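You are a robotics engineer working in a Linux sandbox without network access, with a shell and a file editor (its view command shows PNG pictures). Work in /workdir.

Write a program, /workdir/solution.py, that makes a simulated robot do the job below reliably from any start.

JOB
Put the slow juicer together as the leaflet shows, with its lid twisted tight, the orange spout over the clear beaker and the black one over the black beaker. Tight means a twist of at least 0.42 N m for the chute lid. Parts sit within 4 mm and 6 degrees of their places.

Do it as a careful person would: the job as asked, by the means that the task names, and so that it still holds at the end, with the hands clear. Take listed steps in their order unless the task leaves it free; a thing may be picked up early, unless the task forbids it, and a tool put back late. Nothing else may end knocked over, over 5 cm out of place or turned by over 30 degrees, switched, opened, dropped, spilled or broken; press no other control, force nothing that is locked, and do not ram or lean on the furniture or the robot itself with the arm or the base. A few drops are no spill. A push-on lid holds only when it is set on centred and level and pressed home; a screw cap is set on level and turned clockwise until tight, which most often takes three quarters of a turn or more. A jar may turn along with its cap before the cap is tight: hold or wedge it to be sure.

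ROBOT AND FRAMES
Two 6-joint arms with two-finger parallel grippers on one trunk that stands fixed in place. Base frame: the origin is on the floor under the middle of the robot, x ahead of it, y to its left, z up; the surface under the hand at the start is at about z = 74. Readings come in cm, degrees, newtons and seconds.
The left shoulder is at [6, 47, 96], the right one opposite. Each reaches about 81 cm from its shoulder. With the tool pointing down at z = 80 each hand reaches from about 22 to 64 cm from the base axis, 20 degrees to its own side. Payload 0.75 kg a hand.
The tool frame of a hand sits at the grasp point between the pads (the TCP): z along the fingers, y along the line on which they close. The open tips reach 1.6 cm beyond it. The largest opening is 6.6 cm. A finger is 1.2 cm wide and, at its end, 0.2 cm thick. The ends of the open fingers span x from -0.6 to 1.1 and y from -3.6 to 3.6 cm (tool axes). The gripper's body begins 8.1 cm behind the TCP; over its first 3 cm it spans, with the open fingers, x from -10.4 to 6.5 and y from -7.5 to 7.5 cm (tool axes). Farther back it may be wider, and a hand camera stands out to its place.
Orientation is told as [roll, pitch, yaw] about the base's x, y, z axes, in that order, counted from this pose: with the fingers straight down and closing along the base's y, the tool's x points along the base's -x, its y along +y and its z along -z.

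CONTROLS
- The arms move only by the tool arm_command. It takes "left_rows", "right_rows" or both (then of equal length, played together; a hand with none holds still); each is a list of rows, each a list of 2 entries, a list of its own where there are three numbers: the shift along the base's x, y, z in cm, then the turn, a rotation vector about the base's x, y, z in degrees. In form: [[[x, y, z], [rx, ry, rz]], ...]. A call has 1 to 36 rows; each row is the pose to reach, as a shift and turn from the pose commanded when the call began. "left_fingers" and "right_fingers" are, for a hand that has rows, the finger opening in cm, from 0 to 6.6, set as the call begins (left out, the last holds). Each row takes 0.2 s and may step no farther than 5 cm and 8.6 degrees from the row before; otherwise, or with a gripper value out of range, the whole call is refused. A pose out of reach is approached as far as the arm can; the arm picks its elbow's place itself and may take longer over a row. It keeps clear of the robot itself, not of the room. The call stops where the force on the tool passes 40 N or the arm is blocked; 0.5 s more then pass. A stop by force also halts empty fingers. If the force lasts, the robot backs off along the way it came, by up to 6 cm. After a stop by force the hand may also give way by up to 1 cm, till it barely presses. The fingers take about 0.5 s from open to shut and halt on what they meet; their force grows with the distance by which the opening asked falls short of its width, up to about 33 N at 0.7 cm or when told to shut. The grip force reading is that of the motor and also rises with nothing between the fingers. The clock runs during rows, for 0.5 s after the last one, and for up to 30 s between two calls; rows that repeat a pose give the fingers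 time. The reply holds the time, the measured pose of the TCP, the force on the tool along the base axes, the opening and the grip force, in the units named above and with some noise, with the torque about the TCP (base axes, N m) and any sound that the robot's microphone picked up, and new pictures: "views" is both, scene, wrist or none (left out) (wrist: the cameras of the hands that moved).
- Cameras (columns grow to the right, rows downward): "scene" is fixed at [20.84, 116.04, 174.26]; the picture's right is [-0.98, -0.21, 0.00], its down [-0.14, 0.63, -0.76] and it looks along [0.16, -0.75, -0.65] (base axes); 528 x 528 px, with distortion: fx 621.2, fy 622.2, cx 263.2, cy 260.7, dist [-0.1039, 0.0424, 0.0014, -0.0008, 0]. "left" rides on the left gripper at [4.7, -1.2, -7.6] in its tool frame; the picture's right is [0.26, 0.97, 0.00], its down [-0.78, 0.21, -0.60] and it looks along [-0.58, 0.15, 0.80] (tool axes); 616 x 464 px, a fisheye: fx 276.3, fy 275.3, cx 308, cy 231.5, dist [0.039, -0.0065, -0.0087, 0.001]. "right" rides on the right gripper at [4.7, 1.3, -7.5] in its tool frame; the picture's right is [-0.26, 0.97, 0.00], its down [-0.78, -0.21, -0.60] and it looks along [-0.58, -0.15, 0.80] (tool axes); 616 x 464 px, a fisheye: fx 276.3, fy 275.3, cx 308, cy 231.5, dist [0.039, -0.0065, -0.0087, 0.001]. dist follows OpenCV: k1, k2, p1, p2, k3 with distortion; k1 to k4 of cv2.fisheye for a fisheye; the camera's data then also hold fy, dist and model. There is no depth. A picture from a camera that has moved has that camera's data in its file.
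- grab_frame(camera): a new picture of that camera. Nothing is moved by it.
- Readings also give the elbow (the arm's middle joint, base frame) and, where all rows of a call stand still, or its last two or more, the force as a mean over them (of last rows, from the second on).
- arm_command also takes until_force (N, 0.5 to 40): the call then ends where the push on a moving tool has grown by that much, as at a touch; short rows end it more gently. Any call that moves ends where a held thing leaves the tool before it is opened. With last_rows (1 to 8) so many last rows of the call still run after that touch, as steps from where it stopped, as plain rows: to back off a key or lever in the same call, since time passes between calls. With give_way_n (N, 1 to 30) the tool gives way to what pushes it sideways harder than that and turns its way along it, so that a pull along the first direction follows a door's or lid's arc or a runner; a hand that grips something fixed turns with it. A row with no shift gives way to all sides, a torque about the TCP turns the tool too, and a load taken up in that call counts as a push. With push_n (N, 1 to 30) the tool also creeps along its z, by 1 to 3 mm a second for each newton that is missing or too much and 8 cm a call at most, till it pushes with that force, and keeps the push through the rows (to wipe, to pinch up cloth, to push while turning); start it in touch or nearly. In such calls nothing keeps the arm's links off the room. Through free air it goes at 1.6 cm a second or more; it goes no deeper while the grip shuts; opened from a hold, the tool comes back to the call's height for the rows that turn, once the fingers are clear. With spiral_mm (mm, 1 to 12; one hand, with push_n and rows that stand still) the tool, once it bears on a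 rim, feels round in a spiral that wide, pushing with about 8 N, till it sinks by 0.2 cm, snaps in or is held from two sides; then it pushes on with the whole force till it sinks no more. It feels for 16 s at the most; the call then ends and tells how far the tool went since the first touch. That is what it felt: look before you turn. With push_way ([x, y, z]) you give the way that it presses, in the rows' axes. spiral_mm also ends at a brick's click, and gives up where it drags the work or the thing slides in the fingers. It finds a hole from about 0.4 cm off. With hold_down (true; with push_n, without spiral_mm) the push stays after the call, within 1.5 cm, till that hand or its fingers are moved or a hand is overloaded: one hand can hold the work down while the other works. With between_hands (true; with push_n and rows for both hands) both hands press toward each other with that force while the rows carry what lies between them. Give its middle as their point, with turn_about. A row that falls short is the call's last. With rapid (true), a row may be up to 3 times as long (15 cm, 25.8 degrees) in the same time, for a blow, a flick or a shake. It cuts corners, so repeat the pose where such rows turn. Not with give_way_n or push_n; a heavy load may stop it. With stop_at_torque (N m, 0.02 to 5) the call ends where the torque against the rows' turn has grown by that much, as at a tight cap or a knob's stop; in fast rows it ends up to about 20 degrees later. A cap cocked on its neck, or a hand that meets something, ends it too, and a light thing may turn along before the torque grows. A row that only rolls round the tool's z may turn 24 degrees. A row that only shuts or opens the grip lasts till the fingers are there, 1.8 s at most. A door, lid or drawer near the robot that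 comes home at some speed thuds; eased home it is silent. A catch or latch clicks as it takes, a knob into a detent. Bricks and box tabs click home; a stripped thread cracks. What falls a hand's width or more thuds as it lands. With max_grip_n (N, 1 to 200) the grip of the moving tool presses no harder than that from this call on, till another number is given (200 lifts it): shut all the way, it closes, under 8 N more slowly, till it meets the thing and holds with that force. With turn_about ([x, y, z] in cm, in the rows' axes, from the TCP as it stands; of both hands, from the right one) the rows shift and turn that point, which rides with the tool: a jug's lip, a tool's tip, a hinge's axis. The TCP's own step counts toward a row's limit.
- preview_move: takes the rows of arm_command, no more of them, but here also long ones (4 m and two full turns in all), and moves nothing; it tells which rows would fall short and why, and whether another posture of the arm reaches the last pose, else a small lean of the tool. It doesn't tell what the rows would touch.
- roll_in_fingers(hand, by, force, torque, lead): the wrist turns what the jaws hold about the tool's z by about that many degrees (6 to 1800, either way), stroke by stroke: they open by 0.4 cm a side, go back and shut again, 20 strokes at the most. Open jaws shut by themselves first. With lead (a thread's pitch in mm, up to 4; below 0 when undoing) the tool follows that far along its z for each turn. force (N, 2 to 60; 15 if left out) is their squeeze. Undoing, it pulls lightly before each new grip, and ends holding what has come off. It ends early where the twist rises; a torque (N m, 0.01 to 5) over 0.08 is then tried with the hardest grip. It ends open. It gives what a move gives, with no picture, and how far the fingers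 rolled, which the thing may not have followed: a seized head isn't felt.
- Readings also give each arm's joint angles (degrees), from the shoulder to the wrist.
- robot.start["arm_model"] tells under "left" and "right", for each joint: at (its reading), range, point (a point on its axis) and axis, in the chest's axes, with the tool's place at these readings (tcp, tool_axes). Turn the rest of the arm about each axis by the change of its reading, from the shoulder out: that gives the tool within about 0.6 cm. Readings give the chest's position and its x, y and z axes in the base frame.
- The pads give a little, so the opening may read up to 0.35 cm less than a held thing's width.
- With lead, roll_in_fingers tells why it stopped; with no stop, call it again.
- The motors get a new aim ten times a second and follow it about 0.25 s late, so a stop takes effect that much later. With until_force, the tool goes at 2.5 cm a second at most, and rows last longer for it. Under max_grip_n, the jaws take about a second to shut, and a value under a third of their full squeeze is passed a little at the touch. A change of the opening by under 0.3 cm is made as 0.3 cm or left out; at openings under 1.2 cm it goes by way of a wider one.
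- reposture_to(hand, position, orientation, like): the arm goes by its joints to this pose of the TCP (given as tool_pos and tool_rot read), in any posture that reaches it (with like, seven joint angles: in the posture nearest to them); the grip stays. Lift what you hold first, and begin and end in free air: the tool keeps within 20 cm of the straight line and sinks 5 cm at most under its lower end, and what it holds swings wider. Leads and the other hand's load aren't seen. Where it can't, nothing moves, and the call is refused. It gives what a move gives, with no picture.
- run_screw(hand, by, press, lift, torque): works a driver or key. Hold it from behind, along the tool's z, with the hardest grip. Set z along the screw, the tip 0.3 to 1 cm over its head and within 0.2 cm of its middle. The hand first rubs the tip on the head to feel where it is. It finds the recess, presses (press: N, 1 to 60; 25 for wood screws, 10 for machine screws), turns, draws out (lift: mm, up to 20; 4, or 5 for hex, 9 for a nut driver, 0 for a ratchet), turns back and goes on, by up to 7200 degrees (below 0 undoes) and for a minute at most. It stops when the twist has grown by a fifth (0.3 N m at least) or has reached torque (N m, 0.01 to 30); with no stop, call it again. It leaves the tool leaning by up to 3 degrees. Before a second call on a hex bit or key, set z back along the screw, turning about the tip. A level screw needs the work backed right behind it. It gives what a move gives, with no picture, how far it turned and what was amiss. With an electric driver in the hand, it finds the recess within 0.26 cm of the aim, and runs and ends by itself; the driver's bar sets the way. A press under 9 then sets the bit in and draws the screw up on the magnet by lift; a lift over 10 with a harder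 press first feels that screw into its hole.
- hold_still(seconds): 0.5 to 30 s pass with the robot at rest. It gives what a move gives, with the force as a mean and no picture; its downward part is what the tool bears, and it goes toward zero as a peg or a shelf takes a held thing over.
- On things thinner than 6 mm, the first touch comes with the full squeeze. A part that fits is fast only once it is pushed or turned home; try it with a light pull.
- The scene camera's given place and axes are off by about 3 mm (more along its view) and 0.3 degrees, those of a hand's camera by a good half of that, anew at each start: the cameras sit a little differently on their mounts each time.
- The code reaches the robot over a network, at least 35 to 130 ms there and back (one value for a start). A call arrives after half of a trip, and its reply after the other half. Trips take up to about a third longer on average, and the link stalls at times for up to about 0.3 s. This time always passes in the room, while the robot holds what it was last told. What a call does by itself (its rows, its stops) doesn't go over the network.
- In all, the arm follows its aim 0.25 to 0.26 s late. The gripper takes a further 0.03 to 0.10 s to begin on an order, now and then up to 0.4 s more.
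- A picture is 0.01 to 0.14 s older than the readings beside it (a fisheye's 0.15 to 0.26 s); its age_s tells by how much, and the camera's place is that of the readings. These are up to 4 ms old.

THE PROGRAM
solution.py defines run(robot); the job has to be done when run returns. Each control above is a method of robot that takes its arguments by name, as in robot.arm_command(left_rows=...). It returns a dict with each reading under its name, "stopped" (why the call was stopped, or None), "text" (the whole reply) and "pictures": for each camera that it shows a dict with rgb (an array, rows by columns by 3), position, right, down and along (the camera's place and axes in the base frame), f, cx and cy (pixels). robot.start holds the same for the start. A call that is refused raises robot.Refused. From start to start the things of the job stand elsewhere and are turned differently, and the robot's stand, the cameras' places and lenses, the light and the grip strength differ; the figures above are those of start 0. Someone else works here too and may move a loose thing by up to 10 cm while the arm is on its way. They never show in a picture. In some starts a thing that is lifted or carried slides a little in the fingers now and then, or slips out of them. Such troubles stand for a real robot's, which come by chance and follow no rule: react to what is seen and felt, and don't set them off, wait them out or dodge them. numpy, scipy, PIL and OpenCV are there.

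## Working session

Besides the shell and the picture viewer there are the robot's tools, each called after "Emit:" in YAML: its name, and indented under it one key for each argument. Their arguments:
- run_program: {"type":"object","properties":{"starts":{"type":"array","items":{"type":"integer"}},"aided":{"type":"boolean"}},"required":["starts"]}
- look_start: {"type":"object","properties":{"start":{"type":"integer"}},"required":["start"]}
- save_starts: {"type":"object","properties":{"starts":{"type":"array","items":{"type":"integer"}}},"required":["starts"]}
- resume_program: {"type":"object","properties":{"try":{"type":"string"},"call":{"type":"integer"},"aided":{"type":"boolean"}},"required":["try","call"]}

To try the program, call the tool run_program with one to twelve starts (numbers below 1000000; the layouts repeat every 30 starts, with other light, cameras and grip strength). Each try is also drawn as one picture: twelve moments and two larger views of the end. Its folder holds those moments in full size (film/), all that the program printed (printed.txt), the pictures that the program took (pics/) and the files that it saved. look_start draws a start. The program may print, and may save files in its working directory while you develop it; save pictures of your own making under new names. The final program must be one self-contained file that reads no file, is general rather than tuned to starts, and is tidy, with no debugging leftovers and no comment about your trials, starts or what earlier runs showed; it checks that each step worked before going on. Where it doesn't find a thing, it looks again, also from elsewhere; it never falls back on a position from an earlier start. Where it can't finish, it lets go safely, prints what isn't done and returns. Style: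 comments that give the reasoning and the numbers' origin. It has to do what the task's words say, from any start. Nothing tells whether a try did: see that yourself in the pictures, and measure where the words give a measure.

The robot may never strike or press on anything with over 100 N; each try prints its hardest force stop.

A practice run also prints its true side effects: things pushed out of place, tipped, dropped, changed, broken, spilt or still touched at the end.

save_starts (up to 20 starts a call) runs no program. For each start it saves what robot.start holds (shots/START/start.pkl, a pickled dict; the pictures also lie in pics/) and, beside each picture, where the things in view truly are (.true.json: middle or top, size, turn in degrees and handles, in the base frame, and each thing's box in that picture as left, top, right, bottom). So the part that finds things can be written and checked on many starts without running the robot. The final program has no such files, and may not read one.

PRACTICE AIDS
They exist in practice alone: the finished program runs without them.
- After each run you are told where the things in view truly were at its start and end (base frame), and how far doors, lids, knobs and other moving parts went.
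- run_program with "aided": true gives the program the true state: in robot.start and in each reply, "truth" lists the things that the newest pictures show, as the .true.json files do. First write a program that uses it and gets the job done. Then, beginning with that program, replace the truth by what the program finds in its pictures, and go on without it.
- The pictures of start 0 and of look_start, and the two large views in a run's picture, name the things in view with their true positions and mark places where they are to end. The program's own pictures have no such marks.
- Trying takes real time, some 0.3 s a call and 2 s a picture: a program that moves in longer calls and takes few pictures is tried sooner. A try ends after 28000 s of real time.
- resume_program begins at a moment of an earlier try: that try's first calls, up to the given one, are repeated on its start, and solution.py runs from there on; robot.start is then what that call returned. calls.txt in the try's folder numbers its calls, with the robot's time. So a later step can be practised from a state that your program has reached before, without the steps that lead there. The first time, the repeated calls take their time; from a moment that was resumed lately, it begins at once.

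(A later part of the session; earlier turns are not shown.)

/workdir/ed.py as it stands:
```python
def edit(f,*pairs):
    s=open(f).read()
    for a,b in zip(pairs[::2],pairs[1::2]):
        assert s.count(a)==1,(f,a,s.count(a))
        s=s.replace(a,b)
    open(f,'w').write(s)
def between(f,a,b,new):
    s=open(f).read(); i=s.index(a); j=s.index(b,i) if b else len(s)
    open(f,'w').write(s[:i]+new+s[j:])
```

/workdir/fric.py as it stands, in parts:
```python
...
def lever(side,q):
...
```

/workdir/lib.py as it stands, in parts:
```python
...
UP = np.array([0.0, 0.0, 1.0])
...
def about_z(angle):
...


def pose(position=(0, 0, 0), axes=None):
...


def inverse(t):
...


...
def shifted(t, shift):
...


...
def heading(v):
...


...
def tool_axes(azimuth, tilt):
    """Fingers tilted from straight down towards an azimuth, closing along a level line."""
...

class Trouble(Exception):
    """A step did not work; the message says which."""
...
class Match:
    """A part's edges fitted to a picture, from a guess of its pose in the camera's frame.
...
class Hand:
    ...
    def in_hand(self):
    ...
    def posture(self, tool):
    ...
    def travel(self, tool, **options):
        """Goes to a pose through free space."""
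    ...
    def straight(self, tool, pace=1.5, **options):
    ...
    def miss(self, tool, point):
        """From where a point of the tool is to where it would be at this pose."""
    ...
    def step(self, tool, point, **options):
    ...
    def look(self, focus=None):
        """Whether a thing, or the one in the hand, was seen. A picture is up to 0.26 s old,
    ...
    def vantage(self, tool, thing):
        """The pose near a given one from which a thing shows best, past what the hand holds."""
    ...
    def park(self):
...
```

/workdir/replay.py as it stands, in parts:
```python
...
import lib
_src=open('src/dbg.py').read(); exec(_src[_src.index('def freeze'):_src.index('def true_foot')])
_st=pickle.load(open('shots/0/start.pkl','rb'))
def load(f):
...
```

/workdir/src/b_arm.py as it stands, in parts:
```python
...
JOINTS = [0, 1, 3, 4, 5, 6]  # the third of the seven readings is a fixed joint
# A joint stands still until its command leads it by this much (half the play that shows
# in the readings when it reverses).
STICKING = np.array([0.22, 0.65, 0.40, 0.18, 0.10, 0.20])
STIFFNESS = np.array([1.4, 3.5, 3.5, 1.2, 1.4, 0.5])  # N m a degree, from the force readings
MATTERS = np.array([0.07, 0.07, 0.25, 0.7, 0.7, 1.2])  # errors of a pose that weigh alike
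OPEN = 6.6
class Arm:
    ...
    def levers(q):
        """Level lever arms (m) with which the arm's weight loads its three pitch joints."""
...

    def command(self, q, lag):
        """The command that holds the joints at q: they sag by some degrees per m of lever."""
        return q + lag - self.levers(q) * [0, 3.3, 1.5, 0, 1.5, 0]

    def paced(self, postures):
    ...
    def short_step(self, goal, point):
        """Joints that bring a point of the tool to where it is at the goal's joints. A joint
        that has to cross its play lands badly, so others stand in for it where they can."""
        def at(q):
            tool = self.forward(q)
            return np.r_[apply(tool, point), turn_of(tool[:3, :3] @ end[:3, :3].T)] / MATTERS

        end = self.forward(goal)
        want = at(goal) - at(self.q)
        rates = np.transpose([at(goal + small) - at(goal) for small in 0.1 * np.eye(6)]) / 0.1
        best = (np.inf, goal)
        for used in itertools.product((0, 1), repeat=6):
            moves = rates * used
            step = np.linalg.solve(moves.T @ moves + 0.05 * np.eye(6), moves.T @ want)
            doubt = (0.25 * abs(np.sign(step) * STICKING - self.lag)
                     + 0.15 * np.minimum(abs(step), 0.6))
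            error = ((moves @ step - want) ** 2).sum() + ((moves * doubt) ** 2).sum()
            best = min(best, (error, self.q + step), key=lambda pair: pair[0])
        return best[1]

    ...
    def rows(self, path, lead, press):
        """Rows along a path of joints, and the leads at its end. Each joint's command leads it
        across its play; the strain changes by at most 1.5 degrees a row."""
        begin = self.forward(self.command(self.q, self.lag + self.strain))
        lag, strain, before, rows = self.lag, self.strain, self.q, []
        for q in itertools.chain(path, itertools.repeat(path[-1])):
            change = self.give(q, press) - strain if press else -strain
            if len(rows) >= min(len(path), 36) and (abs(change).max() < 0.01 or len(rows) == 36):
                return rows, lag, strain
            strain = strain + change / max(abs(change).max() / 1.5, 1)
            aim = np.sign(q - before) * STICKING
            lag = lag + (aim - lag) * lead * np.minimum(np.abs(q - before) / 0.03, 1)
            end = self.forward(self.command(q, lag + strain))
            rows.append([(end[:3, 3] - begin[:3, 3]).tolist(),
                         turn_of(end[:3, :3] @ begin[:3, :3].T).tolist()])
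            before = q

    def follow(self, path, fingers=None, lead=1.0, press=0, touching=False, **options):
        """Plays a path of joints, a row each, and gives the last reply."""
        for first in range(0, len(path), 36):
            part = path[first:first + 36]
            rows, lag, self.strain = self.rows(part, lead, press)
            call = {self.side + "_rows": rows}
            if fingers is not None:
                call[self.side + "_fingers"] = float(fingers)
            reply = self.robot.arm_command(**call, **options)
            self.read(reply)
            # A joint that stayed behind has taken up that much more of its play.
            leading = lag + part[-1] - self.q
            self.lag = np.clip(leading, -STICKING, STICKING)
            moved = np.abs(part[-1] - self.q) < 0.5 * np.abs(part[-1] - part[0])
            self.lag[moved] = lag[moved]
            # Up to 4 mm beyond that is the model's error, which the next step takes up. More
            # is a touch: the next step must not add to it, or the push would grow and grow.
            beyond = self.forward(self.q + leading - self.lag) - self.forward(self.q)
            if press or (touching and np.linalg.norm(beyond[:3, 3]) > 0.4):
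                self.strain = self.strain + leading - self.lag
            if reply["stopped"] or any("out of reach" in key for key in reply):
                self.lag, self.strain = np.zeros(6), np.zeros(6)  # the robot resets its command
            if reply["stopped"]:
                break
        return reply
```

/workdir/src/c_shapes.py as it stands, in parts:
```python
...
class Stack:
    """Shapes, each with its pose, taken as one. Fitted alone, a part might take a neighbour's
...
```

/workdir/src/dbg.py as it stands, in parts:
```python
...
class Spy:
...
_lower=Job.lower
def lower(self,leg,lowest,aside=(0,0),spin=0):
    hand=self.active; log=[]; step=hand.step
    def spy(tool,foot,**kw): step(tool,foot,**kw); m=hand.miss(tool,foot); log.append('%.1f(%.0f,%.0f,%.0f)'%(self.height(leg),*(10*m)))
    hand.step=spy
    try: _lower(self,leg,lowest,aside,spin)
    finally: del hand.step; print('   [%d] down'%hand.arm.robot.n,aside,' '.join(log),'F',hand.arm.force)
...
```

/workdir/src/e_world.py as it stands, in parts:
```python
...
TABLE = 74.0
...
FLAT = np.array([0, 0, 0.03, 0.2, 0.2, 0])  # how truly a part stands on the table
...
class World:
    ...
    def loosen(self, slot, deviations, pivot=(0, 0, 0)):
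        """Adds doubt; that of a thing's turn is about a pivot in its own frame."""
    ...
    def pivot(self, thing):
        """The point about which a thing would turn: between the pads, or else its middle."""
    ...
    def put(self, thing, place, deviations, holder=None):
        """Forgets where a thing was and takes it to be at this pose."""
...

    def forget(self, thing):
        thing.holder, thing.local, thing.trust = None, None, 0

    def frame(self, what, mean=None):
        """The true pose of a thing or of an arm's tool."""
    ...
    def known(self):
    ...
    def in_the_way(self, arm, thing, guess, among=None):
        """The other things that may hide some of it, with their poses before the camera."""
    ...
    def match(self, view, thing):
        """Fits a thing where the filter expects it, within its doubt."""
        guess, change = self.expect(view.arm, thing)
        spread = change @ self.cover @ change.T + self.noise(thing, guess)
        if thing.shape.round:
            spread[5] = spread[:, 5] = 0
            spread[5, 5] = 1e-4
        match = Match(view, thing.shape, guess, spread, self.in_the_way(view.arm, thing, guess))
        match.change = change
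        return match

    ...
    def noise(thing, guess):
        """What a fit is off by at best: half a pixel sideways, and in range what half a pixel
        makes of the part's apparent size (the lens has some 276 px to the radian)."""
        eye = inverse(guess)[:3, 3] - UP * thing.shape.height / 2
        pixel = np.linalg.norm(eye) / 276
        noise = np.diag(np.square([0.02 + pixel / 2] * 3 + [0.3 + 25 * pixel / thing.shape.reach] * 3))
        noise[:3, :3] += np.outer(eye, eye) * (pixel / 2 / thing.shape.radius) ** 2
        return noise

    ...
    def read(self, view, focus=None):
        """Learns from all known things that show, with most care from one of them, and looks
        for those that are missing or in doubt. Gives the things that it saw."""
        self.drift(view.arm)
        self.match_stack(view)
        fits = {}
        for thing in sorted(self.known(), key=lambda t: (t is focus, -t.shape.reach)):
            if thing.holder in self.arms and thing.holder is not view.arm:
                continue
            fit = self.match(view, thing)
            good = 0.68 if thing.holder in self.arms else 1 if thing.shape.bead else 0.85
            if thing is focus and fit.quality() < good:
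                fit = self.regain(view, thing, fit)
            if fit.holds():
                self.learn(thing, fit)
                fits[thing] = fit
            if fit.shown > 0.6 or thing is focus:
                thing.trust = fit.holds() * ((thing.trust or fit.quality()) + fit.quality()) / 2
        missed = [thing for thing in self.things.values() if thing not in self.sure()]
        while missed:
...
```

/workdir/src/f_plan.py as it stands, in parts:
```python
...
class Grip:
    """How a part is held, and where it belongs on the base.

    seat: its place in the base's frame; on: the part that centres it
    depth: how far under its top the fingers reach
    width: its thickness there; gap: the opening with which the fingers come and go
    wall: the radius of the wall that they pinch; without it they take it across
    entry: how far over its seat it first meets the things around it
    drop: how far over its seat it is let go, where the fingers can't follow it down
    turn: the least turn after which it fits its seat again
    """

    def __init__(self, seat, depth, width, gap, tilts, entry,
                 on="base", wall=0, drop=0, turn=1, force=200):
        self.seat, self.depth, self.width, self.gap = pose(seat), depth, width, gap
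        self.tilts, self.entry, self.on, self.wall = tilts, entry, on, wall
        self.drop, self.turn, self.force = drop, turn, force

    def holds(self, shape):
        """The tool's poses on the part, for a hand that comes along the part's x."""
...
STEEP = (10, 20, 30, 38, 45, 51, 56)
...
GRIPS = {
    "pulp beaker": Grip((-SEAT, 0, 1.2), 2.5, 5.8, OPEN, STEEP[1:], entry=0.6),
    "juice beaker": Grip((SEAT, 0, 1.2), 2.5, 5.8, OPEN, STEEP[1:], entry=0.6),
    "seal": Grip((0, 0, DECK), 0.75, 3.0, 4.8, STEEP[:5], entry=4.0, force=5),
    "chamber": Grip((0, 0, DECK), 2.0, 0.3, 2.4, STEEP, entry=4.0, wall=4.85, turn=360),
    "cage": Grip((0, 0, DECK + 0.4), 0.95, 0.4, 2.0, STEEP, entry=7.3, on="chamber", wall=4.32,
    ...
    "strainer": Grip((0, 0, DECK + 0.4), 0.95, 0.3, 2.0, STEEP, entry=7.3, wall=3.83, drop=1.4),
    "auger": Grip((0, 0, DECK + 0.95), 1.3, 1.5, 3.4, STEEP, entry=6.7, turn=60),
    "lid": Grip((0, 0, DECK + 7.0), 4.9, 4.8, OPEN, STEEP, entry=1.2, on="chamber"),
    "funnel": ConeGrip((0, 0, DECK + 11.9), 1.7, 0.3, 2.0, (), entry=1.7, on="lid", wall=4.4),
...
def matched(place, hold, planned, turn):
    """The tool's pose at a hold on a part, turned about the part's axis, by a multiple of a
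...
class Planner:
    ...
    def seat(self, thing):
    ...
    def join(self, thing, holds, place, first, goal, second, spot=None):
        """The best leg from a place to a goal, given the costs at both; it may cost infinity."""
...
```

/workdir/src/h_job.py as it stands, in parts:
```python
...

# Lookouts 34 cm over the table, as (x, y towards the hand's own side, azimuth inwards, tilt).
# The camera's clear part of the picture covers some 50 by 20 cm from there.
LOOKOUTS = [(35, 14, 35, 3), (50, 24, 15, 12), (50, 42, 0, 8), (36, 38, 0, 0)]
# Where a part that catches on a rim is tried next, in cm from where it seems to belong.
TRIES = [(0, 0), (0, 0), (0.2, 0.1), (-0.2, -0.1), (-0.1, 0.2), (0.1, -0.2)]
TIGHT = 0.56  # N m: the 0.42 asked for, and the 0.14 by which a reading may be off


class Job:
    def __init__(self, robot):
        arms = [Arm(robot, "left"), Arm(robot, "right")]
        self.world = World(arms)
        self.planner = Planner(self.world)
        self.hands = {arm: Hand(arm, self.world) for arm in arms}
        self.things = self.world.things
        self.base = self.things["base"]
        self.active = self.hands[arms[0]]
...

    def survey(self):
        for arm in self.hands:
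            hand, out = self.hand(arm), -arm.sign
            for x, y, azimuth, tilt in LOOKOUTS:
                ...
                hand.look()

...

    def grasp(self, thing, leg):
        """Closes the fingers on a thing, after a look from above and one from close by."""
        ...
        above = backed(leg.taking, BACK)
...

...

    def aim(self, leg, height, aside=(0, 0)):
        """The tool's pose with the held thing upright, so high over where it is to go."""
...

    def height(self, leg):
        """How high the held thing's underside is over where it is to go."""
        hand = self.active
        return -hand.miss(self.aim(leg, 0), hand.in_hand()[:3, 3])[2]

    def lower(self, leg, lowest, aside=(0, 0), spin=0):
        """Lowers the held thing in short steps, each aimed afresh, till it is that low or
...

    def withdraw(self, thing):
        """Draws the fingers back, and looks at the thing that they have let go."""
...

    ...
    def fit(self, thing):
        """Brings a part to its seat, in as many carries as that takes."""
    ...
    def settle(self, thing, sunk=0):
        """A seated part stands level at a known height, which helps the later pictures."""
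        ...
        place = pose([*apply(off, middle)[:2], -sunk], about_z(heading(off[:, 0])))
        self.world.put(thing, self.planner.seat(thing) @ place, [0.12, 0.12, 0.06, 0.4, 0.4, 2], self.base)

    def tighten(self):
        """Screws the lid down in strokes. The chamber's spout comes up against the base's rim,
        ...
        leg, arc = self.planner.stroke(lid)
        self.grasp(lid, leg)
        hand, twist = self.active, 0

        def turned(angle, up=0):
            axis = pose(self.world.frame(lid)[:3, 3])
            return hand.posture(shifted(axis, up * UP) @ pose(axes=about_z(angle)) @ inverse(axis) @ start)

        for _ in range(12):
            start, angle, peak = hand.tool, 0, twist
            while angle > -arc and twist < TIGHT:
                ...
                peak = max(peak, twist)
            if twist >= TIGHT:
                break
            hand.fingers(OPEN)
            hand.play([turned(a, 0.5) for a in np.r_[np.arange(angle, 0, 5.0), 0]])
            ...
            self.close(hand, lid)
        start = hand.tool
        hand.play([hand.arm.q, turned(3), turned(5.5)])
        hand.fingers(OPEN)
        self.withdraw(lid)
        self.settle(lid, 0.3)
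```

```bash
cd /workdir; python ev.py all | cut -c1-110; cat mv.py; cat t10.py | head -40
```

```text
010 039 pulp beaker [-0.04 -0.00 -0.04] [ 0.08  0.04 -0.11] base funn stra push
010 042 pulp beaker [-0.08 -0.19 -0.12] [ 0.01 -0.06  0.01] base funn stra push
010 065 juice beaker [ 0.52 -0.29  0.20] [-0.03 -0.06  0.00] base funn push
010 068 juice beaker [-0.09  0.13 -0.17] [-0.02  0.02  0.04] base funn push
010 093 seal [-0.07 -0.20  0.12] [ 0.30 -0.02 -0.20] base cham cage stra pulp juic
010 096 seal [0.16 0.14 0.06] [ 0.39 -0.05 -0.32] base cham cage stra pulp juic
010 125 chamber [ 0.01 -0.01 -0.10] [ 0.04  0.01 -0.15] base cage stra pulp juic
010 128 chamber [-0.35 -0.06 -0.28] [-0.10  0.00 -0.06] cage stra pulp juic
010 162 cage [-0.24  0.19 -0.35] [ 0.12  0.06 -0.10] base cham funn pulp push
010 165 cage [ 0.23 -0.11 -0.13] [ 0.16  0.05 -0.14] base cham pulp push seal
010 202 strainer [ 0.00 -0.21  0.02] [-0.08  0.06  0.01] base cham funn pulp push seal
010 205 strainer [-0.17  0.07 -0.40] [-0.03  0.00  0.01] base cham funn cage pulp seal
014 243 auger [-0.17  0.00 -0.14] [-0.04  0.09  0.07] base cham funn push
014 265 auger [ 0.14 -0.14 -0.18] [ 0.02 -0.05 -0.05] cham funn stra
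014 276 auger [ 0.06 -0.10 -0.33] [-0.06 -0.09  0.02] cham funn stra
014 282 auger [0.10 0.02 0.29] [-0.04 -0.12  0.04] cham funn stra
014 298 auger [ 0.08 -0.12  0.10] [-0.01 -0.18  0.08] cham funn stra
014 308 auger [ 0.43 -0.32  0.00] [-0.03 -0.16 -0.01] cham stra
014 324 auger [ 0.38 -0.09  0.09] [0.01 0.06 0.01] base cham lid stra pulp juic push
014 358 auger [ 0.34 -0.41 -0.36] [-0.00 -0.06 -0.01] cham lid stra pulp push
014 361 auger [0.08 0.26 0.39] [ 0.06 -0.05 -0.04] base cham lid pulp juic push
014 364 auger [ 0.13 -0.03  0.12] [-0.03 -0.05 -0.05] cham lid stra push
014 379 auger [0.15 0.01 0.23] [ 0.09 -0.06 -0.04] cham stra pulp push
014 399 auger [-0.02 -0.25 -0.23] [ 0.17 -0.08 -0.11] cham lid stra pulp push
014 409 auger [-0.40  0.09 -0.42] [-0.65 -0.02  0.42] cham stra push
014 444 lid [-0.09 -0.30  0.33] [ 0.05 -0.11 -0.09] cham stra auge
014 502 lid [0.16 0.12 0.31] [-0.03 -0.19  0.08] cham
27 rms [0.22 0.18 0.24 0.17 0.08 0.13] mean [ 0.05 -0.07 -0.04  0.01 -0.04 -0.03] 12s
from dev import *
def moves(d):
    f=open(d+'/moves.pkl','rb'); out=[]
    while True:
        try: out.append(pickle.load(f))
        except EOFError: return out
if __name__=='__main__':
    st=pickle.load(open('shots/0/start.pkl','rb')); A={s:Arm(Fake(st),s) for s in('left','right')}
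    for m in moves(glob.glob('runs/%s*'%sys.argv[1])[0]):
        if int(sys.argv[2])<=m['n']<=int(sys.argv[3]):
            a=A[m['side']]; J=[1,2,4]
            print(m['n'],len(m['path']),'want',(m['path'][-1]-m['q0'])[J],'got',(m['q']-m['q0'])[J],'lag',m['lag1'][J],'str',m['strain1'][J],'dz want %.2f got %.2f'%(a.forward(m['path'][-1])[2,3]-a.forward(m['q0'])[2,3],a.forward(m['q'])[2,3]-a.forward(m['q0'])[2,3]),m['force'])
from mv import *
st=pickle.load(open('shots/0/start.pkl','rb')); A={s:Arm(Fake(st),s) for s in('left','right')}
def trace(d,side):
    a=A[side]; C=None; out=[]
    for m in moves(d):
        if m['side']!=side: continue
        a.q,a.lag,a.strain=m['q0'],m['lag0'],m['strain0']
        if C is None: C=a.forward(a.command(a.q,a.lag+a.strain))
        if len(m['path'])>36: C=None; continue
        rows,lag,strain=a.rows(list(m['path']),m['lead'],m['kw'].get('press',0)); s,r=rows[-1]
        C=pose(C[:3,3]+s,turn(r)@C[:3,:3]); c=a.backward(C)
        if c is None or m['short'] or m['stopped']: C=None; continue
        out.append((m['n'],c-a.command(m['q'],0),m['q']-m['q0'],m['lag1']+m['strain1'],len(m['path']),m['q'],m['path'][-1]-(m['path'][-2] if len(m['path'])>1 else m['q0'])))
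    return out
def plot(d,sel):
    ims=[]
    for side,j in sel:
        T=trace(d,side); L=np.array([t[1][j] for t in T]); dq=np.array([t[2][j] for t in T]); B=np.array([t[3][j] for t in T]); im=np.full((240,1400,3),255,np.uint8); mid=np.round(np.median(L))
        X=lambda i:int(30+i*1360/len(T)); Y=lambda v:int(120-(v-mid)*48)
        for v in range(-2,3): cv2.line(im,(30,Y(mid+v)),(1400,Y(mid+v)),(210,)*3); cv2.putText(im,'%d'%(mid+v),(2,Y(mid+v)+4),0,.4,(0,0,0))
        for i in range(len(T)):
            if i: cv2.line(im,(X(i-1),Y(L[i-1])),(X(i),Y(L[i])),(0,0,0),1,cv2.LINE_AA); cv2.line(im,(X(i-1),Y(B[i-1]+mid)),(X(i),Y(B[i]+mid)),(0,200,200),1,cv2.LINE_AA)
            if abs(dq[i])>.15: cv2.circle(im,(X(i),Y(L[i])),3 if abs(dq[i])<3 else 5,(255,0,0) if dq[i]>0 else (0,0,255),-1)
            if i%10==0: cv2.putText(im,str(T[i][0]),(X(i)-10,235),0,.35,(0,0,0))
        cv2.putText(im,'%s %d'%(side,j),(40,14),0,.5,(0,120,0)); ims.append(im)
    Image.fromarray(np.vstack(ims)).save('v/a.png')
if __name__=='__main__': plot('runs/014_start30',[('right',1),('right',2),('left',1),('left',2)])
```

```bash
cd /workdir; python - <<'E'
from ed import *
f='src/b_arm.py'
edit(f,'''# A joint stands still until its command leads it by this much (half the play that shows
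# in the readings when it reverses).
STICKING = np.array([0.22, 0.65, 0.40, 0.18, 0.10, 0.20])
''','',
'''    def command(self, q, lag):
        """The command that holds the joints at q: they sag by some degrees per m of lever."""
        return q + lag - self.levers(q) * [0, 3.3, 1.5, 0, 1.5, 0]
''','''    def sticking(self, q):
        """A joint stands still until its command leads it by this much: half the play that
        shows in the readings when it reverses, which grows with its load."""
        return abs(self.levers(q)) * [0, 1.5, 1.0, 0, 0, 0] + [0.25, 0.25, 0.14, 0.18, 0.11, 0.25]

    def command(self, q, lag):
        """The command that holds the joints at q: they sag by some degrees per m of lever."""
        return q + lag - self.levers(q) * [0, 3.7, 2.1, 0, 1.2, 0]
''',
'''        best = (np.inf, goal)
''','''        best, play = (np.inf, goal), self.sticking(goal)
''',
'np.sign(step) * STICKING - self.lag','np.sign(step) * play - self.lag',
'aim = np.sign(q - before) * STICKING','aim = np.sign(q - before) * self.sticking(q)',
'''            part = path[first:first + 36]
''','''            part, was = path[first:first + 36], self.q
''',
'''            # A joint that stayed behind has taken up that much more of its play.
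            leading = lag + part[-1] - self.q
            self.lag = np.clip(leading, -STICKING, STICKING)
            moved = np.abs(part[-1] - self.q) < 0.5 * np.abs(part[-1] - part[0])
            self.lag[moved] = lag[moved]
''','''            # A joint that moved is near the end of its play, whatever the model says; one that
            # stayed behind has taken up that much more of it.
            leading, play = lag + part[-1] - self.q, self.sticking(self.q)
            moved = (((self.q - was) * np.sign(lag) > 0.15)
                     | (abs(part[-1] - self.q) < 0.5 * np.ptp(part, axis=0)))
            self.lag = np.clip(np.where(moved, 0.7 * np.sign(lag) * play + 0.3 * leading, leading),
                               -play - 0.3, play + 0.3)
''')
f='src/e_world.py'
edit(f,'''        match = Match(view, thing.shape, guess, spread, self.in_the_way(view.arm, thing, guess))
''','''        shape = thing.shape
        if thing.name == "seal" and thing.holder is view.arm:  # rubber gives between the pads
            across = self.frame(view.arm)[:3, 1] @ self.frame(thing)[:3, :3]
            squash = 1 - (view.arm.width + 0.1) / (2 * shape.radius)
            shape = Stack([(shape, pose(axes=np.eye(3) - squash * np.outer(across, across)))])
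        match = Match(view, shape, guess, spread, self.in_the_way(view.arm, thing, guess))
''',
'''        makes of the part's apparent size (the lens has some 276 px to the radian)."""''',
'''        and 0.1 mm make of the part's apparent size (the lens has 276 px to the radian)."""''',
'''        noise = np.diag(np.square([0.02 + pixel / 2] * 3 + [0.3 + 25 * pixel / thing.shape.reach] * 3))
        noise[:3, :3] += np.outer(eye, eye) * (pixel / 2 / thing.shape.radius) ** 2
''','''        noise = np.diag(np.repeat([0.02 + pixel / 2, 0.3 + 25 * pixel / thing.shape.reach], 3)) ** 2
        noise[:3, :3] += np.outer(eye, eye) * ((0.01 + pixel / 2) / thing.shape.radius) ** 2
''',
'''            good = 0.68 if thing.holder in self.arms else 1 if thing.shape.bead else 0.85
''','''            good = 1 if thing.shape.bead else 0.68 if thing.holder in self.arms else 0.85
''',
'''    def forget(self, thing):
''','''    def jolt(self):
        """A touch may shift the base a little, and the parts on it within their play."""
        base = self.things["base"]
        self.loosen(base.slot, [0.07, 0.07, 0, 0, 0, 0.2])
        for thing in self.known():
            if thing.holder is base:
                self.loosen(thing.slot, [0.05, 0.05, 0.02, 0.2, 0.2, 1], self.pivot(thing))

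    def forget(self, thing):
''')
f='src/f_plan.py'
edit(f,'''    turn: the least turn after which it fits its seat again
''','''    turn: the least turn after which it fits its seat again
    slack: up to this height it counts as down; caught on something, it would stand higher
''','drop=0, turn=1, force=200):','drop=0, turn=1, slack=0.5, force=200):',
'self.drop, self.turn, self.force = drop, turn, force','self.drop, self.turn, self.slack, self.force = drop, turn, slack, force',
'entry=6.7, turn=60)','entry=6.7, turn=60, slack=0.8)',
'entry=1.2, on="chamber")','entry=1.2, on="chamber", slack=0.3)',
'2.5, 5.8, OPEN, STEEP[1:], entry=0.6),\n    "juice','2.5, 5.8, OPEN, STEEP[1:], entry=0.6, slack=0.3),\n    "juice',
'2.5, 5.8, OPEN, STEEP[1:], entry=0.6),\n    "seal','2.5, 5.8, OPEN, STEEP[1:], entry=0.6, slack=0.3),\n    "seal')
f='src/h_job.py'
between(f,'# Lookouts','class Job:','''# Lookouts 34 cm over the table, as (x, y towards the hand's own side, azimuth inwards, tilt).
# The camera's clear part of the picture covers some 50 by 20 cm from there.
LOOKOUTS = [(35, 14, 35, 3), (50, 24, 15, 12), (50, 42, 0, 8), (36, 38, 0, 0)]
MORE_LOOKOUTS = [(30, 24, 70, 0), (46, 12, 50, 20), (60, 30, 20, 28), (44, 56, -20, 8)]
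# Where a part that catches on a rim is tried next, in cm from where it seems to belong.
TRIES = [(0, 0), (0, 0), (0.22, 0.11), (-0.22, -0.11), (-0.11, 0.22), (0.11, -0.22)]
TIGHT = 0.56  # N m: the 0.42 asked for, and the 0.14 by which a reading may be off


''')
between(f,'    def survey(self):','    def grasp(','''    def look_out(self, arm, x, y, azimuth, tilt):
        hand, out = self.hand(arm), -arm.sign
        hand.travel(pose([x, out * y + 5, TABLE + 34], tool_axes(-out * azimuth, tilt)),
                    fingers=OPEN)
        hand.look()

    def find(self, thing):
        """Looks from one place after another till a thing shows, the last hand first."""
        arms = sorted(self.hands, key=lambda arm: arm is not self.active.arm)
        for lookouts, arm in itertools.product((LOOKOUTS, MORE_LOOKOUTS), arms):
            for lookout in lookouts:
                if thing.local is None:
                    self.look_out(arm, *lookout)
        if thing.local is None:
            raise Trouble("the %s is nowhere to be seen" % thing.name)

''')
between(f,'    def aim(self','    def withdraw(','''    def aim(self, leg, height, aside=(0, 0), spin=0):
        """The tool's pose with the held thing upright, so high over where it is to go."""
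        thing = self.active.held
        goal = shifted(self.planner.seat(thing) if leg.spot is None else leg.spot, (*aside, height))
        hold = inverse(self.active.in_hand())
        tool = matched(goal, hold, leg.setting, GRIPS[thing.name].turn)
        return tool @ inverse(hold) @ pose(axes=about_z(spin)) @ hold

    def height(self, leg):
        """How high the held thing's underside is over where it is to go."""
        hand = self.active
        return -hand.miss(self.aim(leg, 0), hand.in_hand()[:3, 3])[2]

    def lower(self, leg, lowest, aside):
        """Lowers the held thing in short steps, each aimed afresh, till it is that low or
        bears on something. The arm then stays behind, with about 4 N to the cm; friction
        alone also holds it back at times, but shows as less than 4 N."""
        hand, height = self.active, self.height(leg)
        foot = hand.in_hand()[:3, 3]
        while height > lowest:
            height = max(height - 0.55, lowest)
            tool = self.aim(leg, height, aside)
            hand.step(tool, foot, touching=True)
            if -hand.miss(tool, foot)[2] > (0.7 if hand.arm.force[2] > 4 else 1.3):
                break

    def wind_in(self, leg, aside):
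        """The auger's socket is six-sided and takes the shaft within 10 degrees. Resting on
        the shaft, the auger is turned to and fro, ever wider, till it has sunk."""
        hand = self.active
        for spin in np.r_[4:16:4, 16:-16:-4, -16:32:4, 32:-33:-4]:
            height = self.height(leg)
            if not 0.5 < height < 3.5:
                break
            hand.play([hand.posture(self.aim(leg, height, aside, spin))], press=4)

    def insert(self, leg, entry, drop):
        """Brings the held thing down; where it catches, looks again and tries a little aside."""
        hand, thing = self.active, self.active.held
        height, lowest = entry + 0.5, drop - 0.25 if drop else -0.9
        down = drop + GRIPS[thing.name].slack
        for aside in TRIES:
            tool = self.aim(leg, height, aside)
            hand.straight(tool)
            hand.settle(tool, 0.1, hand.in_hand()[:3, 3])
            self.lower(leg, lowest, aside)
            if thing.shape.bead and leg.spot is None:
                self.wind_in(leg, aside)
            self.world.jolt()
            if self.height(leg) > down:
                hand.look()
            if self.height(leg) < down:
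                return
            height = self.height(leg) + 0.9
        raise Trouble("the %s does not go down" % thing.name)

    def set_down(self, thing, leg):
        hand, grip, world = self.active, GRIPS[thing.name], self.world
        entry, drop = (grip.entry, grip.drop) if leg.spot is None else (0.3, 0)
        if not hand.look():
            raise Trouble("the %s does not show in the hand" % thing.name)
        over = self.aim(leg, entry + 3)
        hand.travel(hand.vantage(over, self.things[grip.on]) if leg.spot is None else over)
        hand.look()
        hand.travel(self.aim(leg, entry + 1.5))
        hand.look()
        self.insert(leg, entry, drop)
        place = pose((self.aim(leg, 0) @ hand.in_hand())[:3, 3],
                     about_z(heading(world.frame(thing)[:, 0])))
        hand.fingers(grip.gap, max_grip_n=200)
        if leg.spot is None:
            world.put(thing, place, [0.25, 0.25, 0.3, 2.5, 2.5, 4], self.base)
        else:
            world.put(thing, place, FLAT + [0.3, 0.3, 0, 0, 0, 4])
        self.withdraw(thing)

''')
edit(f,'''        hand = self.active
        if hand.held and hand.arm.width < 0.12:
''','''        hand = self.active
        hand.arm.read(hand.arm.robot.hold_still(seconds=1.0))  # emptied fingers take that to shut
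        if hand.held and hand.arm.width < 0.12:
''',
'''        self.world.put(thing, self.planner.seat(thing) @ place, [0.12, 0.12, 0.06, 0.4, 0.4, 2], self.base)
''','''        self.world.put(thing, self.planner.seat(thing) @ place, [0.12, 0.12, 0.06, 0.4, 0.4, 2],
                       self.base)
''',
'''        self.grasp(lid, leg)
        hand, twist = self.active, 0
''','''        self.grasp(lid, leg)
        hand, twist, total = self.active, 0, 0
''',
'''            return hand.posture(shifted(axis, up * UP) @ pose(axes=about_z(angle)) @ inverse(axis) @ start)
''','''            spun = shifted(axis, up * UP) @ pose(axes=about_z(angle)) @ inverse(axis)
            return hand.posture(spun @ start)
''',
'''        for _ in range(12):
''','''        while total < 170:
''',
'''            if twist >= TIGHT:
                break
''','''            total -= angle
            if twist >= TIGHT or total >= 170:
                break
''',
'''        start = hand.tool
        hand.play([hand.arm.q, turned(3), turned(5.5)])
        hand.fingers(OPEN)
        self.withdraw(lid)
        self.settle(lid, 0.3)
''','''        start = hand.tool
        hand.play([hand.arm.q, turned(1.5)])
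        hand.fingers(OPEN)
        self.world.jolt()
        self.withdraw(lid)
        self.settle(lid, 0.3)

    def assemble(self):
        for arm in self.hands:
            for lookout in LOOKOUTS:
                self.look_out(arm, *lookout)
        self.find(self.base)
        for name in GRIPS:
            self.fit(self.things[name])
            if name == "lid":
                self.tighten()
        self.active.park()


def run(robot):
    job = Job(robot)
    try:
        job.assemble()
    except Trouble as trouble:
        print("Not done:", trouble)
''')
edit('src/dbg.py','def lower(self,leg,lowest,aside=(0,0),spin=0):','def lower(self,leg,lowest,aside):','_lower(self,leg,lowest,aside,spin)','_lower(self,leg,lowest,aside)',
"log.append('%.1f(%.0f,%.0f,%.0f)'%(self.height(leg),*(10*m)))","log.append('%.1f(%.0f,%.0f,%.0f|%.0f)'%(self.height(leg),*(10*m),hand.arm.force[2]))")
open('src/dbg.py','a').write('''
_wind=Job.wind_in
def wind_in(self,leg,aside):
    h=self.height(leg); _wind(self,leg,aside); print('   [%d] wind %.1f > %.1f'%(self.active.arm.robot.n,h,self.height(leg)))
Job.wind_in=wind_in
import sys
_run=run
def run(robot):
    out=sys.stdout; sys.stdout=open('log.txt','w',buffering=1); spy=Spy(robot)
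    try: _run(spy)
    except Exception: traceback.print_exc(file=sys.stdout)
    print('END calls %d t %.0f'%(spy.n,spy.t)); sys.stdout=out
    L=open('log.txt').read().split('\\n'); print('\\n'.join(l[:90] for l in L[-2:]))
''')
E
./build.sh src/dbg.py; python -c "import solution"; python replay.py 014 399 409 >/dev/null
```

```text
(no output)
```

View /workdir/v/a.png

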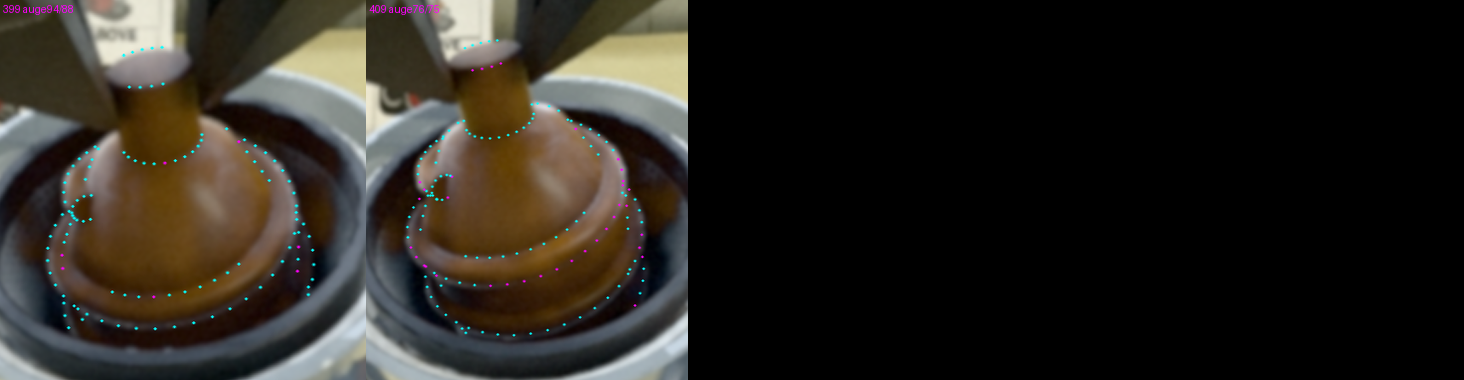

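Emit:
run_program:
  starts: [42,40,45,46]
  aided: true

```text
start 42: the program ran to its end; ended at 518 s after 416 calls; force stops 0; side effects: none; picture: runs/015_start42/film.png
truly, at the start (base frame, cm): juice beaker middle [48.8, -26.2, 77.3], turned -83.0 degrees; pulp beaker middle [59.2, 30.3, 77.3], turned 102.0 degrees; shaft seal middle [39.0, 30.2, 74.5], turned 175.0 degrees; juicing chamber middle [49.5, 16.5, 77.7], turned 162.0 degrees; wiper cage middle [63.8, -16.1, 77.2], turned -61.0 degrees; strainer cone middle [53.7, -41.2, 77.4], turned 58.0 degrees; auger middle [29.2, -38.4, 77.8], turned -137.0 degrees; feed funnel middle [30.8, -11.2, 75.7], turned -174.0 degrees; food pusher middle [28.8, -27.6, 77.9], turned 172.0 degrees; chute lid middle [34.1, 41.2, 77.3], turned 24.0 degrees; slow juicer base middle [48.0, -7.0, 80.7], turned -90.0 degrees
truly, at the end (base frame, cm): juice beaker middle [48.1, -16.1, 78.5], turned 47.0 degrees; pulp beaker middle [48.0, 2.1, 78.5], turned 81.0 degrees; juicing chamber middle [48.0, -7.1, 87.2], turned -92.0 degrees; feed funnel middle [47.9, -7.1, 97.3], turned -168.0 degrees; food pusher middle [48.0, -7.1, 96.4], turned -68.0 degrees; chute lid middle [48.0, -7.1, 93.5], turned -12.0 degrees
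END calls 416 t 518

start 40: the program ran to its end; ended at 518 s after 421 calls; force stops 0; side effects: none; picture: runs/015_start40/film.png
truly, at the start (base frame, cm): juice beaker middle [31.2, -27.2, 77.3], turned 91.0 degrees; pulp beaker middle [45.7, 58.2, 77.3], turned 136.0 degrees; shaft seal middle [50.2, 14.1, 74.5], turned -142.0 degrees; juicing chamber middle [43.0, 40.2, 77.7], turned -68.0 degrees; wiper cage middle [56.8, -3.2, 77.2], turned 149.0 degrees; strainer cone middle [49.2, -26.4, 77.4], turned -117.0 degrees; auger middle [26.6, -10.7, 77.8], turned 115.0 degrees; feed funnel middle [24.0, 21.9, 75.7], turned -157.0 degrees; food pusher middle [24.3, 0.5, 77.9], turned 78.0 degrees; chute lid middle [23.4, 50.3, 77.3], turned -90.0 degrees; slow juicer base middle [38.0, 13.0, 80.7], turned -90.0 degrees; juicer leaflet middle [62.8, 40.1, 87.3], turned -92.0 degrees
truly, at the end (base frame, cm): juice beaker middle [38.0, 3.9, 78.5], turned -136.0 degrees; pulp beaker middle [38.0, 22.1, 78.5], turned -75.0 degrees; juicing chamber middle [38.1, 12.9, 87.2], turned -92.0 degrees; feed funnel middle [38.1, 12.9, 97.3], turned -23.0 degrees; food pusher middle [38.0, 13.0, 96.4], turned 148.0 degrees; chute lid middle [38.1, 12.9, 93.5], turned -25.0 degrees; juicer leaflet middle [62.8, 40.1, 87.3], turned -92.0 degrees; long post middle [43.0, -80.5, 81.7], turned -90.0 degrees
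END calls 421 t 518

start 45: the program ran to its end; ended at 71 s after 41 calls; force stops 0; side effects: none; picture: runs/015_start45/film.png
truly, at the start (base frame, cm): juice beaker middle [33.4, -13.5, 77.3], turned -59.0 degrees; pulp beaker middle [62.0, 51.2, 77.3], turned -89.0 degrees; shaft seal middle [23.9, 32.6, 74.5], turned -86.0 degrees; juicing chamber middle [43.8, 36.7, 77.7], turned -141.0 degrees; wiper cage middle [62.8, -8.2, 77.2], turned -143.0 degrees; strainer cone middle [49.7, -30.4, 77.4], turned -169.0 degrees; auger middle [25.0, 6.5, 77.8], turned -155.0 degrees; feed funnel middle [26.6, 21.5, 75.7], turned -79.0 degrees; food pusher middle [37.2, -31.9, 77.9], turned -128.0 degrees; chute lid middle [32.1, 55.0, 77.3], turned -108.0 degrees; slow juicer base middle [43.0, 8.0, 80.7], turned -90.0 degrees; juicer leaflet middle [71.2, 24.0, 87.3], turned -92.0 degrees
truly, at the end (base frame, cm): juice beaker middle [33.4, -13.5, 77.3], turned -59.0 degrees; pulp beaker middle [62.0, 51.2, 77.3], turned -89.0 degrees; shaft seal middle [23.9, 32.6, 74.5], turned -86.0 degrees; juicing chamber middle [43.8, 36.7, 77.7], turned -141.0 degrees; wiper cage middle [62.8, -8.2, 77.2], turned -143.0 degrees; strainer cone middle [49.7, -30.4, 77.4], turned -169.0 degrees; auger middle [25.0, 6.5, 77.8], turned -155.0 degrees; feed funnel middle [26.6, 21.5, 75.7], turned -79.0 degrees; food pusher middle [37.2, -31.9, 77.9], turned -128.0 degrees; chute lid middle [32.1, 55.0, 77.3], turned -108.0 degrees
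END calls 41 t 71

start 46: the program ran to its end; ended at 629 s after 493 calls; force stops 0; side effects: none; picture: runs/015_start46/film.png
truly, at the start (base frame, cm): juice beaker middle [34.5, -10.6, 77.3], turned 77.0 degrees; pulp beaker middle [58.0, 46.0, 77.3], turned 166.0 degrees; shaft seal middle [39.8, 17.0, 74.5], turned -30.0 degrees; juicing chamber middle [58.5, 31.9, 77.7], turned 177.0 degrees; wiper cage middle [38.8, -29.6, 77.2], turned 89.0 degrees; strainer cone middle [53.6, -19.6, 77.4], turned 119.0 degrees; auger middle [38.5, 3.5, 77.8], turned 92.0 degrees; feed funnel middle [41.0, 35.4, 75.7], turned 44.0 degrees; food pusher middle [42.2, -20.4, 77.9], turned -95.0 degrees; chute lid middle [45.1, 52.3, 77.3], turned -148.0 degrees; slow juicer base middle [53.0, 8.0, 80.7], turned -90.0 degrees
truly, at the end (base frame, cm): juice beaker middle [52.9, -1.3, 78.5], turned -173.0 degrees; pulp beaker middle [53.1, 17.1, 78.5], turned 46.0 degrees; juicing chamber middle [53.1, 7.9, 87.2], turned -92.0 degrees; feed funnel middle [53.1, 8.0, 97.3], turned -15.0 degrees; food pusher middle [53.0, 8.0, 96.4], turned 175.0 degrees; chute lid middle [53.1, 7.9, 93.5], turned -39.0 degrees
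END calls 493 t 629
```

```bash
cd /workdir; cp lib.py old/lib_015.py; cat runs/015_start45/log.txt | cut -c1-200 | tail -20; for s in 42 40 46; do echo "#### $s"; grep -E "^==|Trying|SEATED|STOP|NOTE|wind|Not done" runs/015_start$s/log.txt | cut -c1-170; done
```

```text
  [3] t13 look l:base98/97
  [6] t18 look l:base92/93
  [9] t22 look l:
  [12] t26 look l:base93/96
  [16] t32 look r:base98/98
  [19] t36 look r:base98/98
  [22] t40 look r:
  [25] t44 look r:base98/98
Trying again: no hand can bring the pulp beaker to its place
Trying again: no hand can bring the pulp beaker to its place
Trying again: no hand can bring the pulp beaker to its place
Trying again: no hand can bring the pulp beaker to its place
Trying again: no hand can bring the pulp beaker to its place
Trying again: no hand can bring the pulp beaker to its place
Trying again: no hand can bring the pulp beaker to its place
Trying again: no hand can bring the pulp beaker to its place
Not done: the pulp beaker is not in its place
END calls 41 t 71
#### 42
== [25] pulp beaker: left tilt 20 az -50>-70 cost 0.9 
   SEATED pulp beaker off [-0.09  0.01  0.04] lean 1.6 yaw 70.0 | true [48.0, 2.1, 78.5] tilt 0 yaw 81.0
== [54] juice beaker: right tilt 20 az -50>79 cost 1.5 
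   SEATED juice beaker off [-0.02  0.07  0.10] lean 0.2 yaw -139.7 | true [48.1, -16.1, 78.5] tilt 0 yaw 47.0
== [82] seal: left tilt 38 az -150>-60 cost 2.2 
   SEATED seal off [-0.01 -0.01 -0.04] lean 0.2 yaw 179.3 | true [47.9, -7.0, 84.0] tilt 0 yaw -95.0
== [120] chamber: left tilt 51 az -108>0 cost 6.0 
   SEATED chamber off [ 0.01  0.04 -0.01] lean 0.2 yaw 0.9 | true [47.9, -7.1, 87.2] tilt 0 yaw -90.0
== [155] cage: right tilt 30 az 19>39 cost 0.7 
   SEATED cage off [ 0.07  0.12 -0.04] lean 1.8 yaw 109.6 | true [48.2, -7.2, 87.1] tilt 0 yaw -42.0
== [196] strainer: right tilt 20 az -49>40 cost 0.8 
   SEATED strainer off [-0.05 -0.16 -0.01] lean 0.7 yaw -179.2 | true [47.8, -6.9, 87.3] tilt 0 yaw 148.0
== [232] auger: right tilt 20 az -84>40 cost 1.5 
   [263] wind 2.6 > 0.0
   SEATED auger off [0.04 0.06 0.06] lean 0.5 yaw 131.7 | true [48.0, -7.0, 88.3] tilt 0 yaw 24.0
== [268] lid: left tilt 45 az -120>-70 cost 2.4 
   SEATED lid off [ 0.03 -0.02  0.01] lean 0.1 yaw 140.9 | true [47.9, -7.0, 93.8] tilt 0 yaw 75.0
== [303] stroke right tilt 20 az 80 arc 80 cost -9.3
== [347] funnel: left tilt 45 az -90>-80 cost 3.6 
   SEATED funnel off [ 0.00 -0.05  0.09] lean 0.1 yaw 96.6 | true [48.0, -7.1, 97.3] tilt 0 yaw -167.0
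== [377] pusher: right tilt 30 az -79>40 cost 1.2 
   SEATED pusher off [ 0.03 -0.08  0.17] lean 1.7 yaw -149.9 | true [48.0, -7.1, 96.4] tilt 0 yaw -68.0
#### 40
== [25] pulp beaker: left tilt 20 az 110>-100 cost 2.0 
   SEATED pulp beaker off [0.02 0.04 0.05] lean 0.6 yaw -120.2 | true [38.0, 22.1, 78.5] tilt 0 yaw -75.0
== [54] juice beaker: right tilt 20 az -69>80 cost 1.5 
Trying again: the juice beaker is not where it was
== [63] juice beaker: right tilt 20 az -50>80 cost 1.4 
   SEATED juice beaker off [-0.03  0.00  0.11] lean 0.3 yaw -140.3 | true [38.0, 3.9, 78.5] tilt 0 yaw -136.0
== [94] seal: left tilt 10 az 40>-49 cost 7.1 
   SEATED seal off [-0.06 -0.01 -0.01] lean 0.6 yaw -0.1 | true [38.0, 13.1, 84.0] tilt 0 yaw 128.0
== [129] chamber: left tilt 20 az -67>-90 cost 1.4 
   SEATED chamber off [ 0.10  0.06 -0.02] lean 0.4 yaw 1.4 | true [38.1, 12.9, 87.2] tilt 0 yaw -87.0
== [163] cage: right tilt 38 az 0>50 cost 1.1 
   SEATED cage off [ 0.02  0.00 -0.08] lean 0.9 yaw 137.4 | true [38.0, 12.8, 87.1] tilt 0 yaw -167.0
== [202] strainer: right tilt 38 az -49>80 cost 1.6 
   SEATED strainer off [ 0.05 -0.01 -0.07] lean 0.5 yaw -136.1 | true [37.9, 12.9, 87.3] tilt 0 yaw 17.0
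== [239] auger: left tilt 20 az -68>-49 cost 0.7 
   [273] wind 0.1 > 0.1
   SEATED auger off [-0.09 -0.01  0.12] lean 0.3 yaw -168.6 | true [38.0, 13.1, 88.3] tilt 0 yaw 150.0
== [278] lid: left tilt 20 az 149>-49 cost 3.6 
   SEATED lid off [ 0.07  0.05 -0.07] lean 0.6 yaw -109.7 | true [38.0, 12.8, 93.8] tilt 0 yaw 71.0
== [308] stroke left tilt 20 az -10 arc 80 cost -9.2
== [350] funnel: left tilt 45 az -119>10 cost 3.1 
   SEATED funnel off [0.06 0.05 0.14] lean 0.2 yaw -137.9 | true [38.1, 12.9, 97.3] tilt 0 yaw -23.0
== [380] pusher: left tilt 20 az -120>-50 cost 0.9 
   SEATED pusher off [-0.13 -0.07  0.18] lean 2.6 yaw 162.4 | true [38.0, 13.0, 96.4] tilt 0 yaw 148.0
#### 46
== [25] pulp beaker: left tilt 20 az 60>-79 cost 1.2 
  [37] STOPPED stopped in row 4 (left hand): the held thing left the tool; the commanded pose is now the measured one
Trying again: the left hand was stopped: stopped in row 4 (left hand): the held thing left the tool; the commanded pose is now the measured one
== [42] pulp beaker: left tilt 20 az 59>-80 cost 1.2 
Trying again: the pulp beaker has moved
== [50] pulp beaker: left tilt 20 az 29>-80 cost 1.0 
   SEATED pulp beaker off [0.05 0.08 0.05] lean 0.6 yaw -20.2 | true [53.1, 17.1, 78.5] tilt 0 yaw 46.0
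== [79] juice beaker: right tilt 30 az -39>70 cost 2.3 
   SEATED juice beaker off [ 0.10 -0.00  0.06] lean 0.6 yaw -159.6 | true [53.0, -1.3, 78.5] tilt 0 yaw -173.0
== [112] seal: left tilt 20 az 49>-40 cost 1.2 
   SEATED seal off [-0.05 -0.02  0.00] lean 0.6 yaw -1.0 | true [53.0, 8.0, 84.0] tilt 0 yaw -116.0
== [146] chamber: left tilt 20 az -73>20 cost 1.0 
   SEATED chamber off [0.00 0.08 0.03] lean 0.2 yaw -0.1 | true [53.2, 8.0, 87.2] tilt 0 yaw -90.0
== [184] cage: right tilt 51 az 140>60 cost 4.1 
   SEATED cage off [-0.06 -0.07 -0.05] lean 0.7 yaw 15.0 | true [52.8, 8.1, 87.1] tilt 0 yaw 19.0
== [224] strainer: right tilt 51 az 110>60 cost 4.8 
   SEATED strainer off [ 0.07 -0.01  0.01] lean 0.3 yaw 42.8 | true [52.9, 8.0, 87.3] tilt 0 yaw 71.0
== [265] auger: left tilt 30 az 13>-30 cost 1.1 
   [302] wind 2.6 > 0.1
   SEATED auger off [ 0.10 -0.21  0.33] lean 1.5 yaw -171.0 | true [53.0, 8.0, 88.3] tilt 0 yaw 84.0
== [307] lid: left tilt 30 az 119>-40 cost 1.2 
   SEATED lid off [-0.01  0.02 -0.01] lean 0.4 yaw -70.2 | true [52.9, 8.1, 93.8] tilt 0 yaw 52.0
== [345] stroke left tilt 30 az 0 arc 80 cost -9.3
== [387] funnel: left tilt 45 az 69>10 cost 1.9 
   SEATED funnel off [-0.01 -0.03  0.13] lean 0.0 yaw 32.8 | true [53.1, 7.9, 97.3] tilt 0 yaw -14.0
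== [421] pusher: right tilt 20 az 110>70 cost 1.3 [35.80  0.20]
== [449] pusher: left tilt 38 az 19>-29 cost 2.0 
   SEATED pusher off [-0.07 -0.10  0.24] lean 1.2 yaw 0.3 | true [53.0, 8.0, 96.4] tilt 0 yaw 175.0
```

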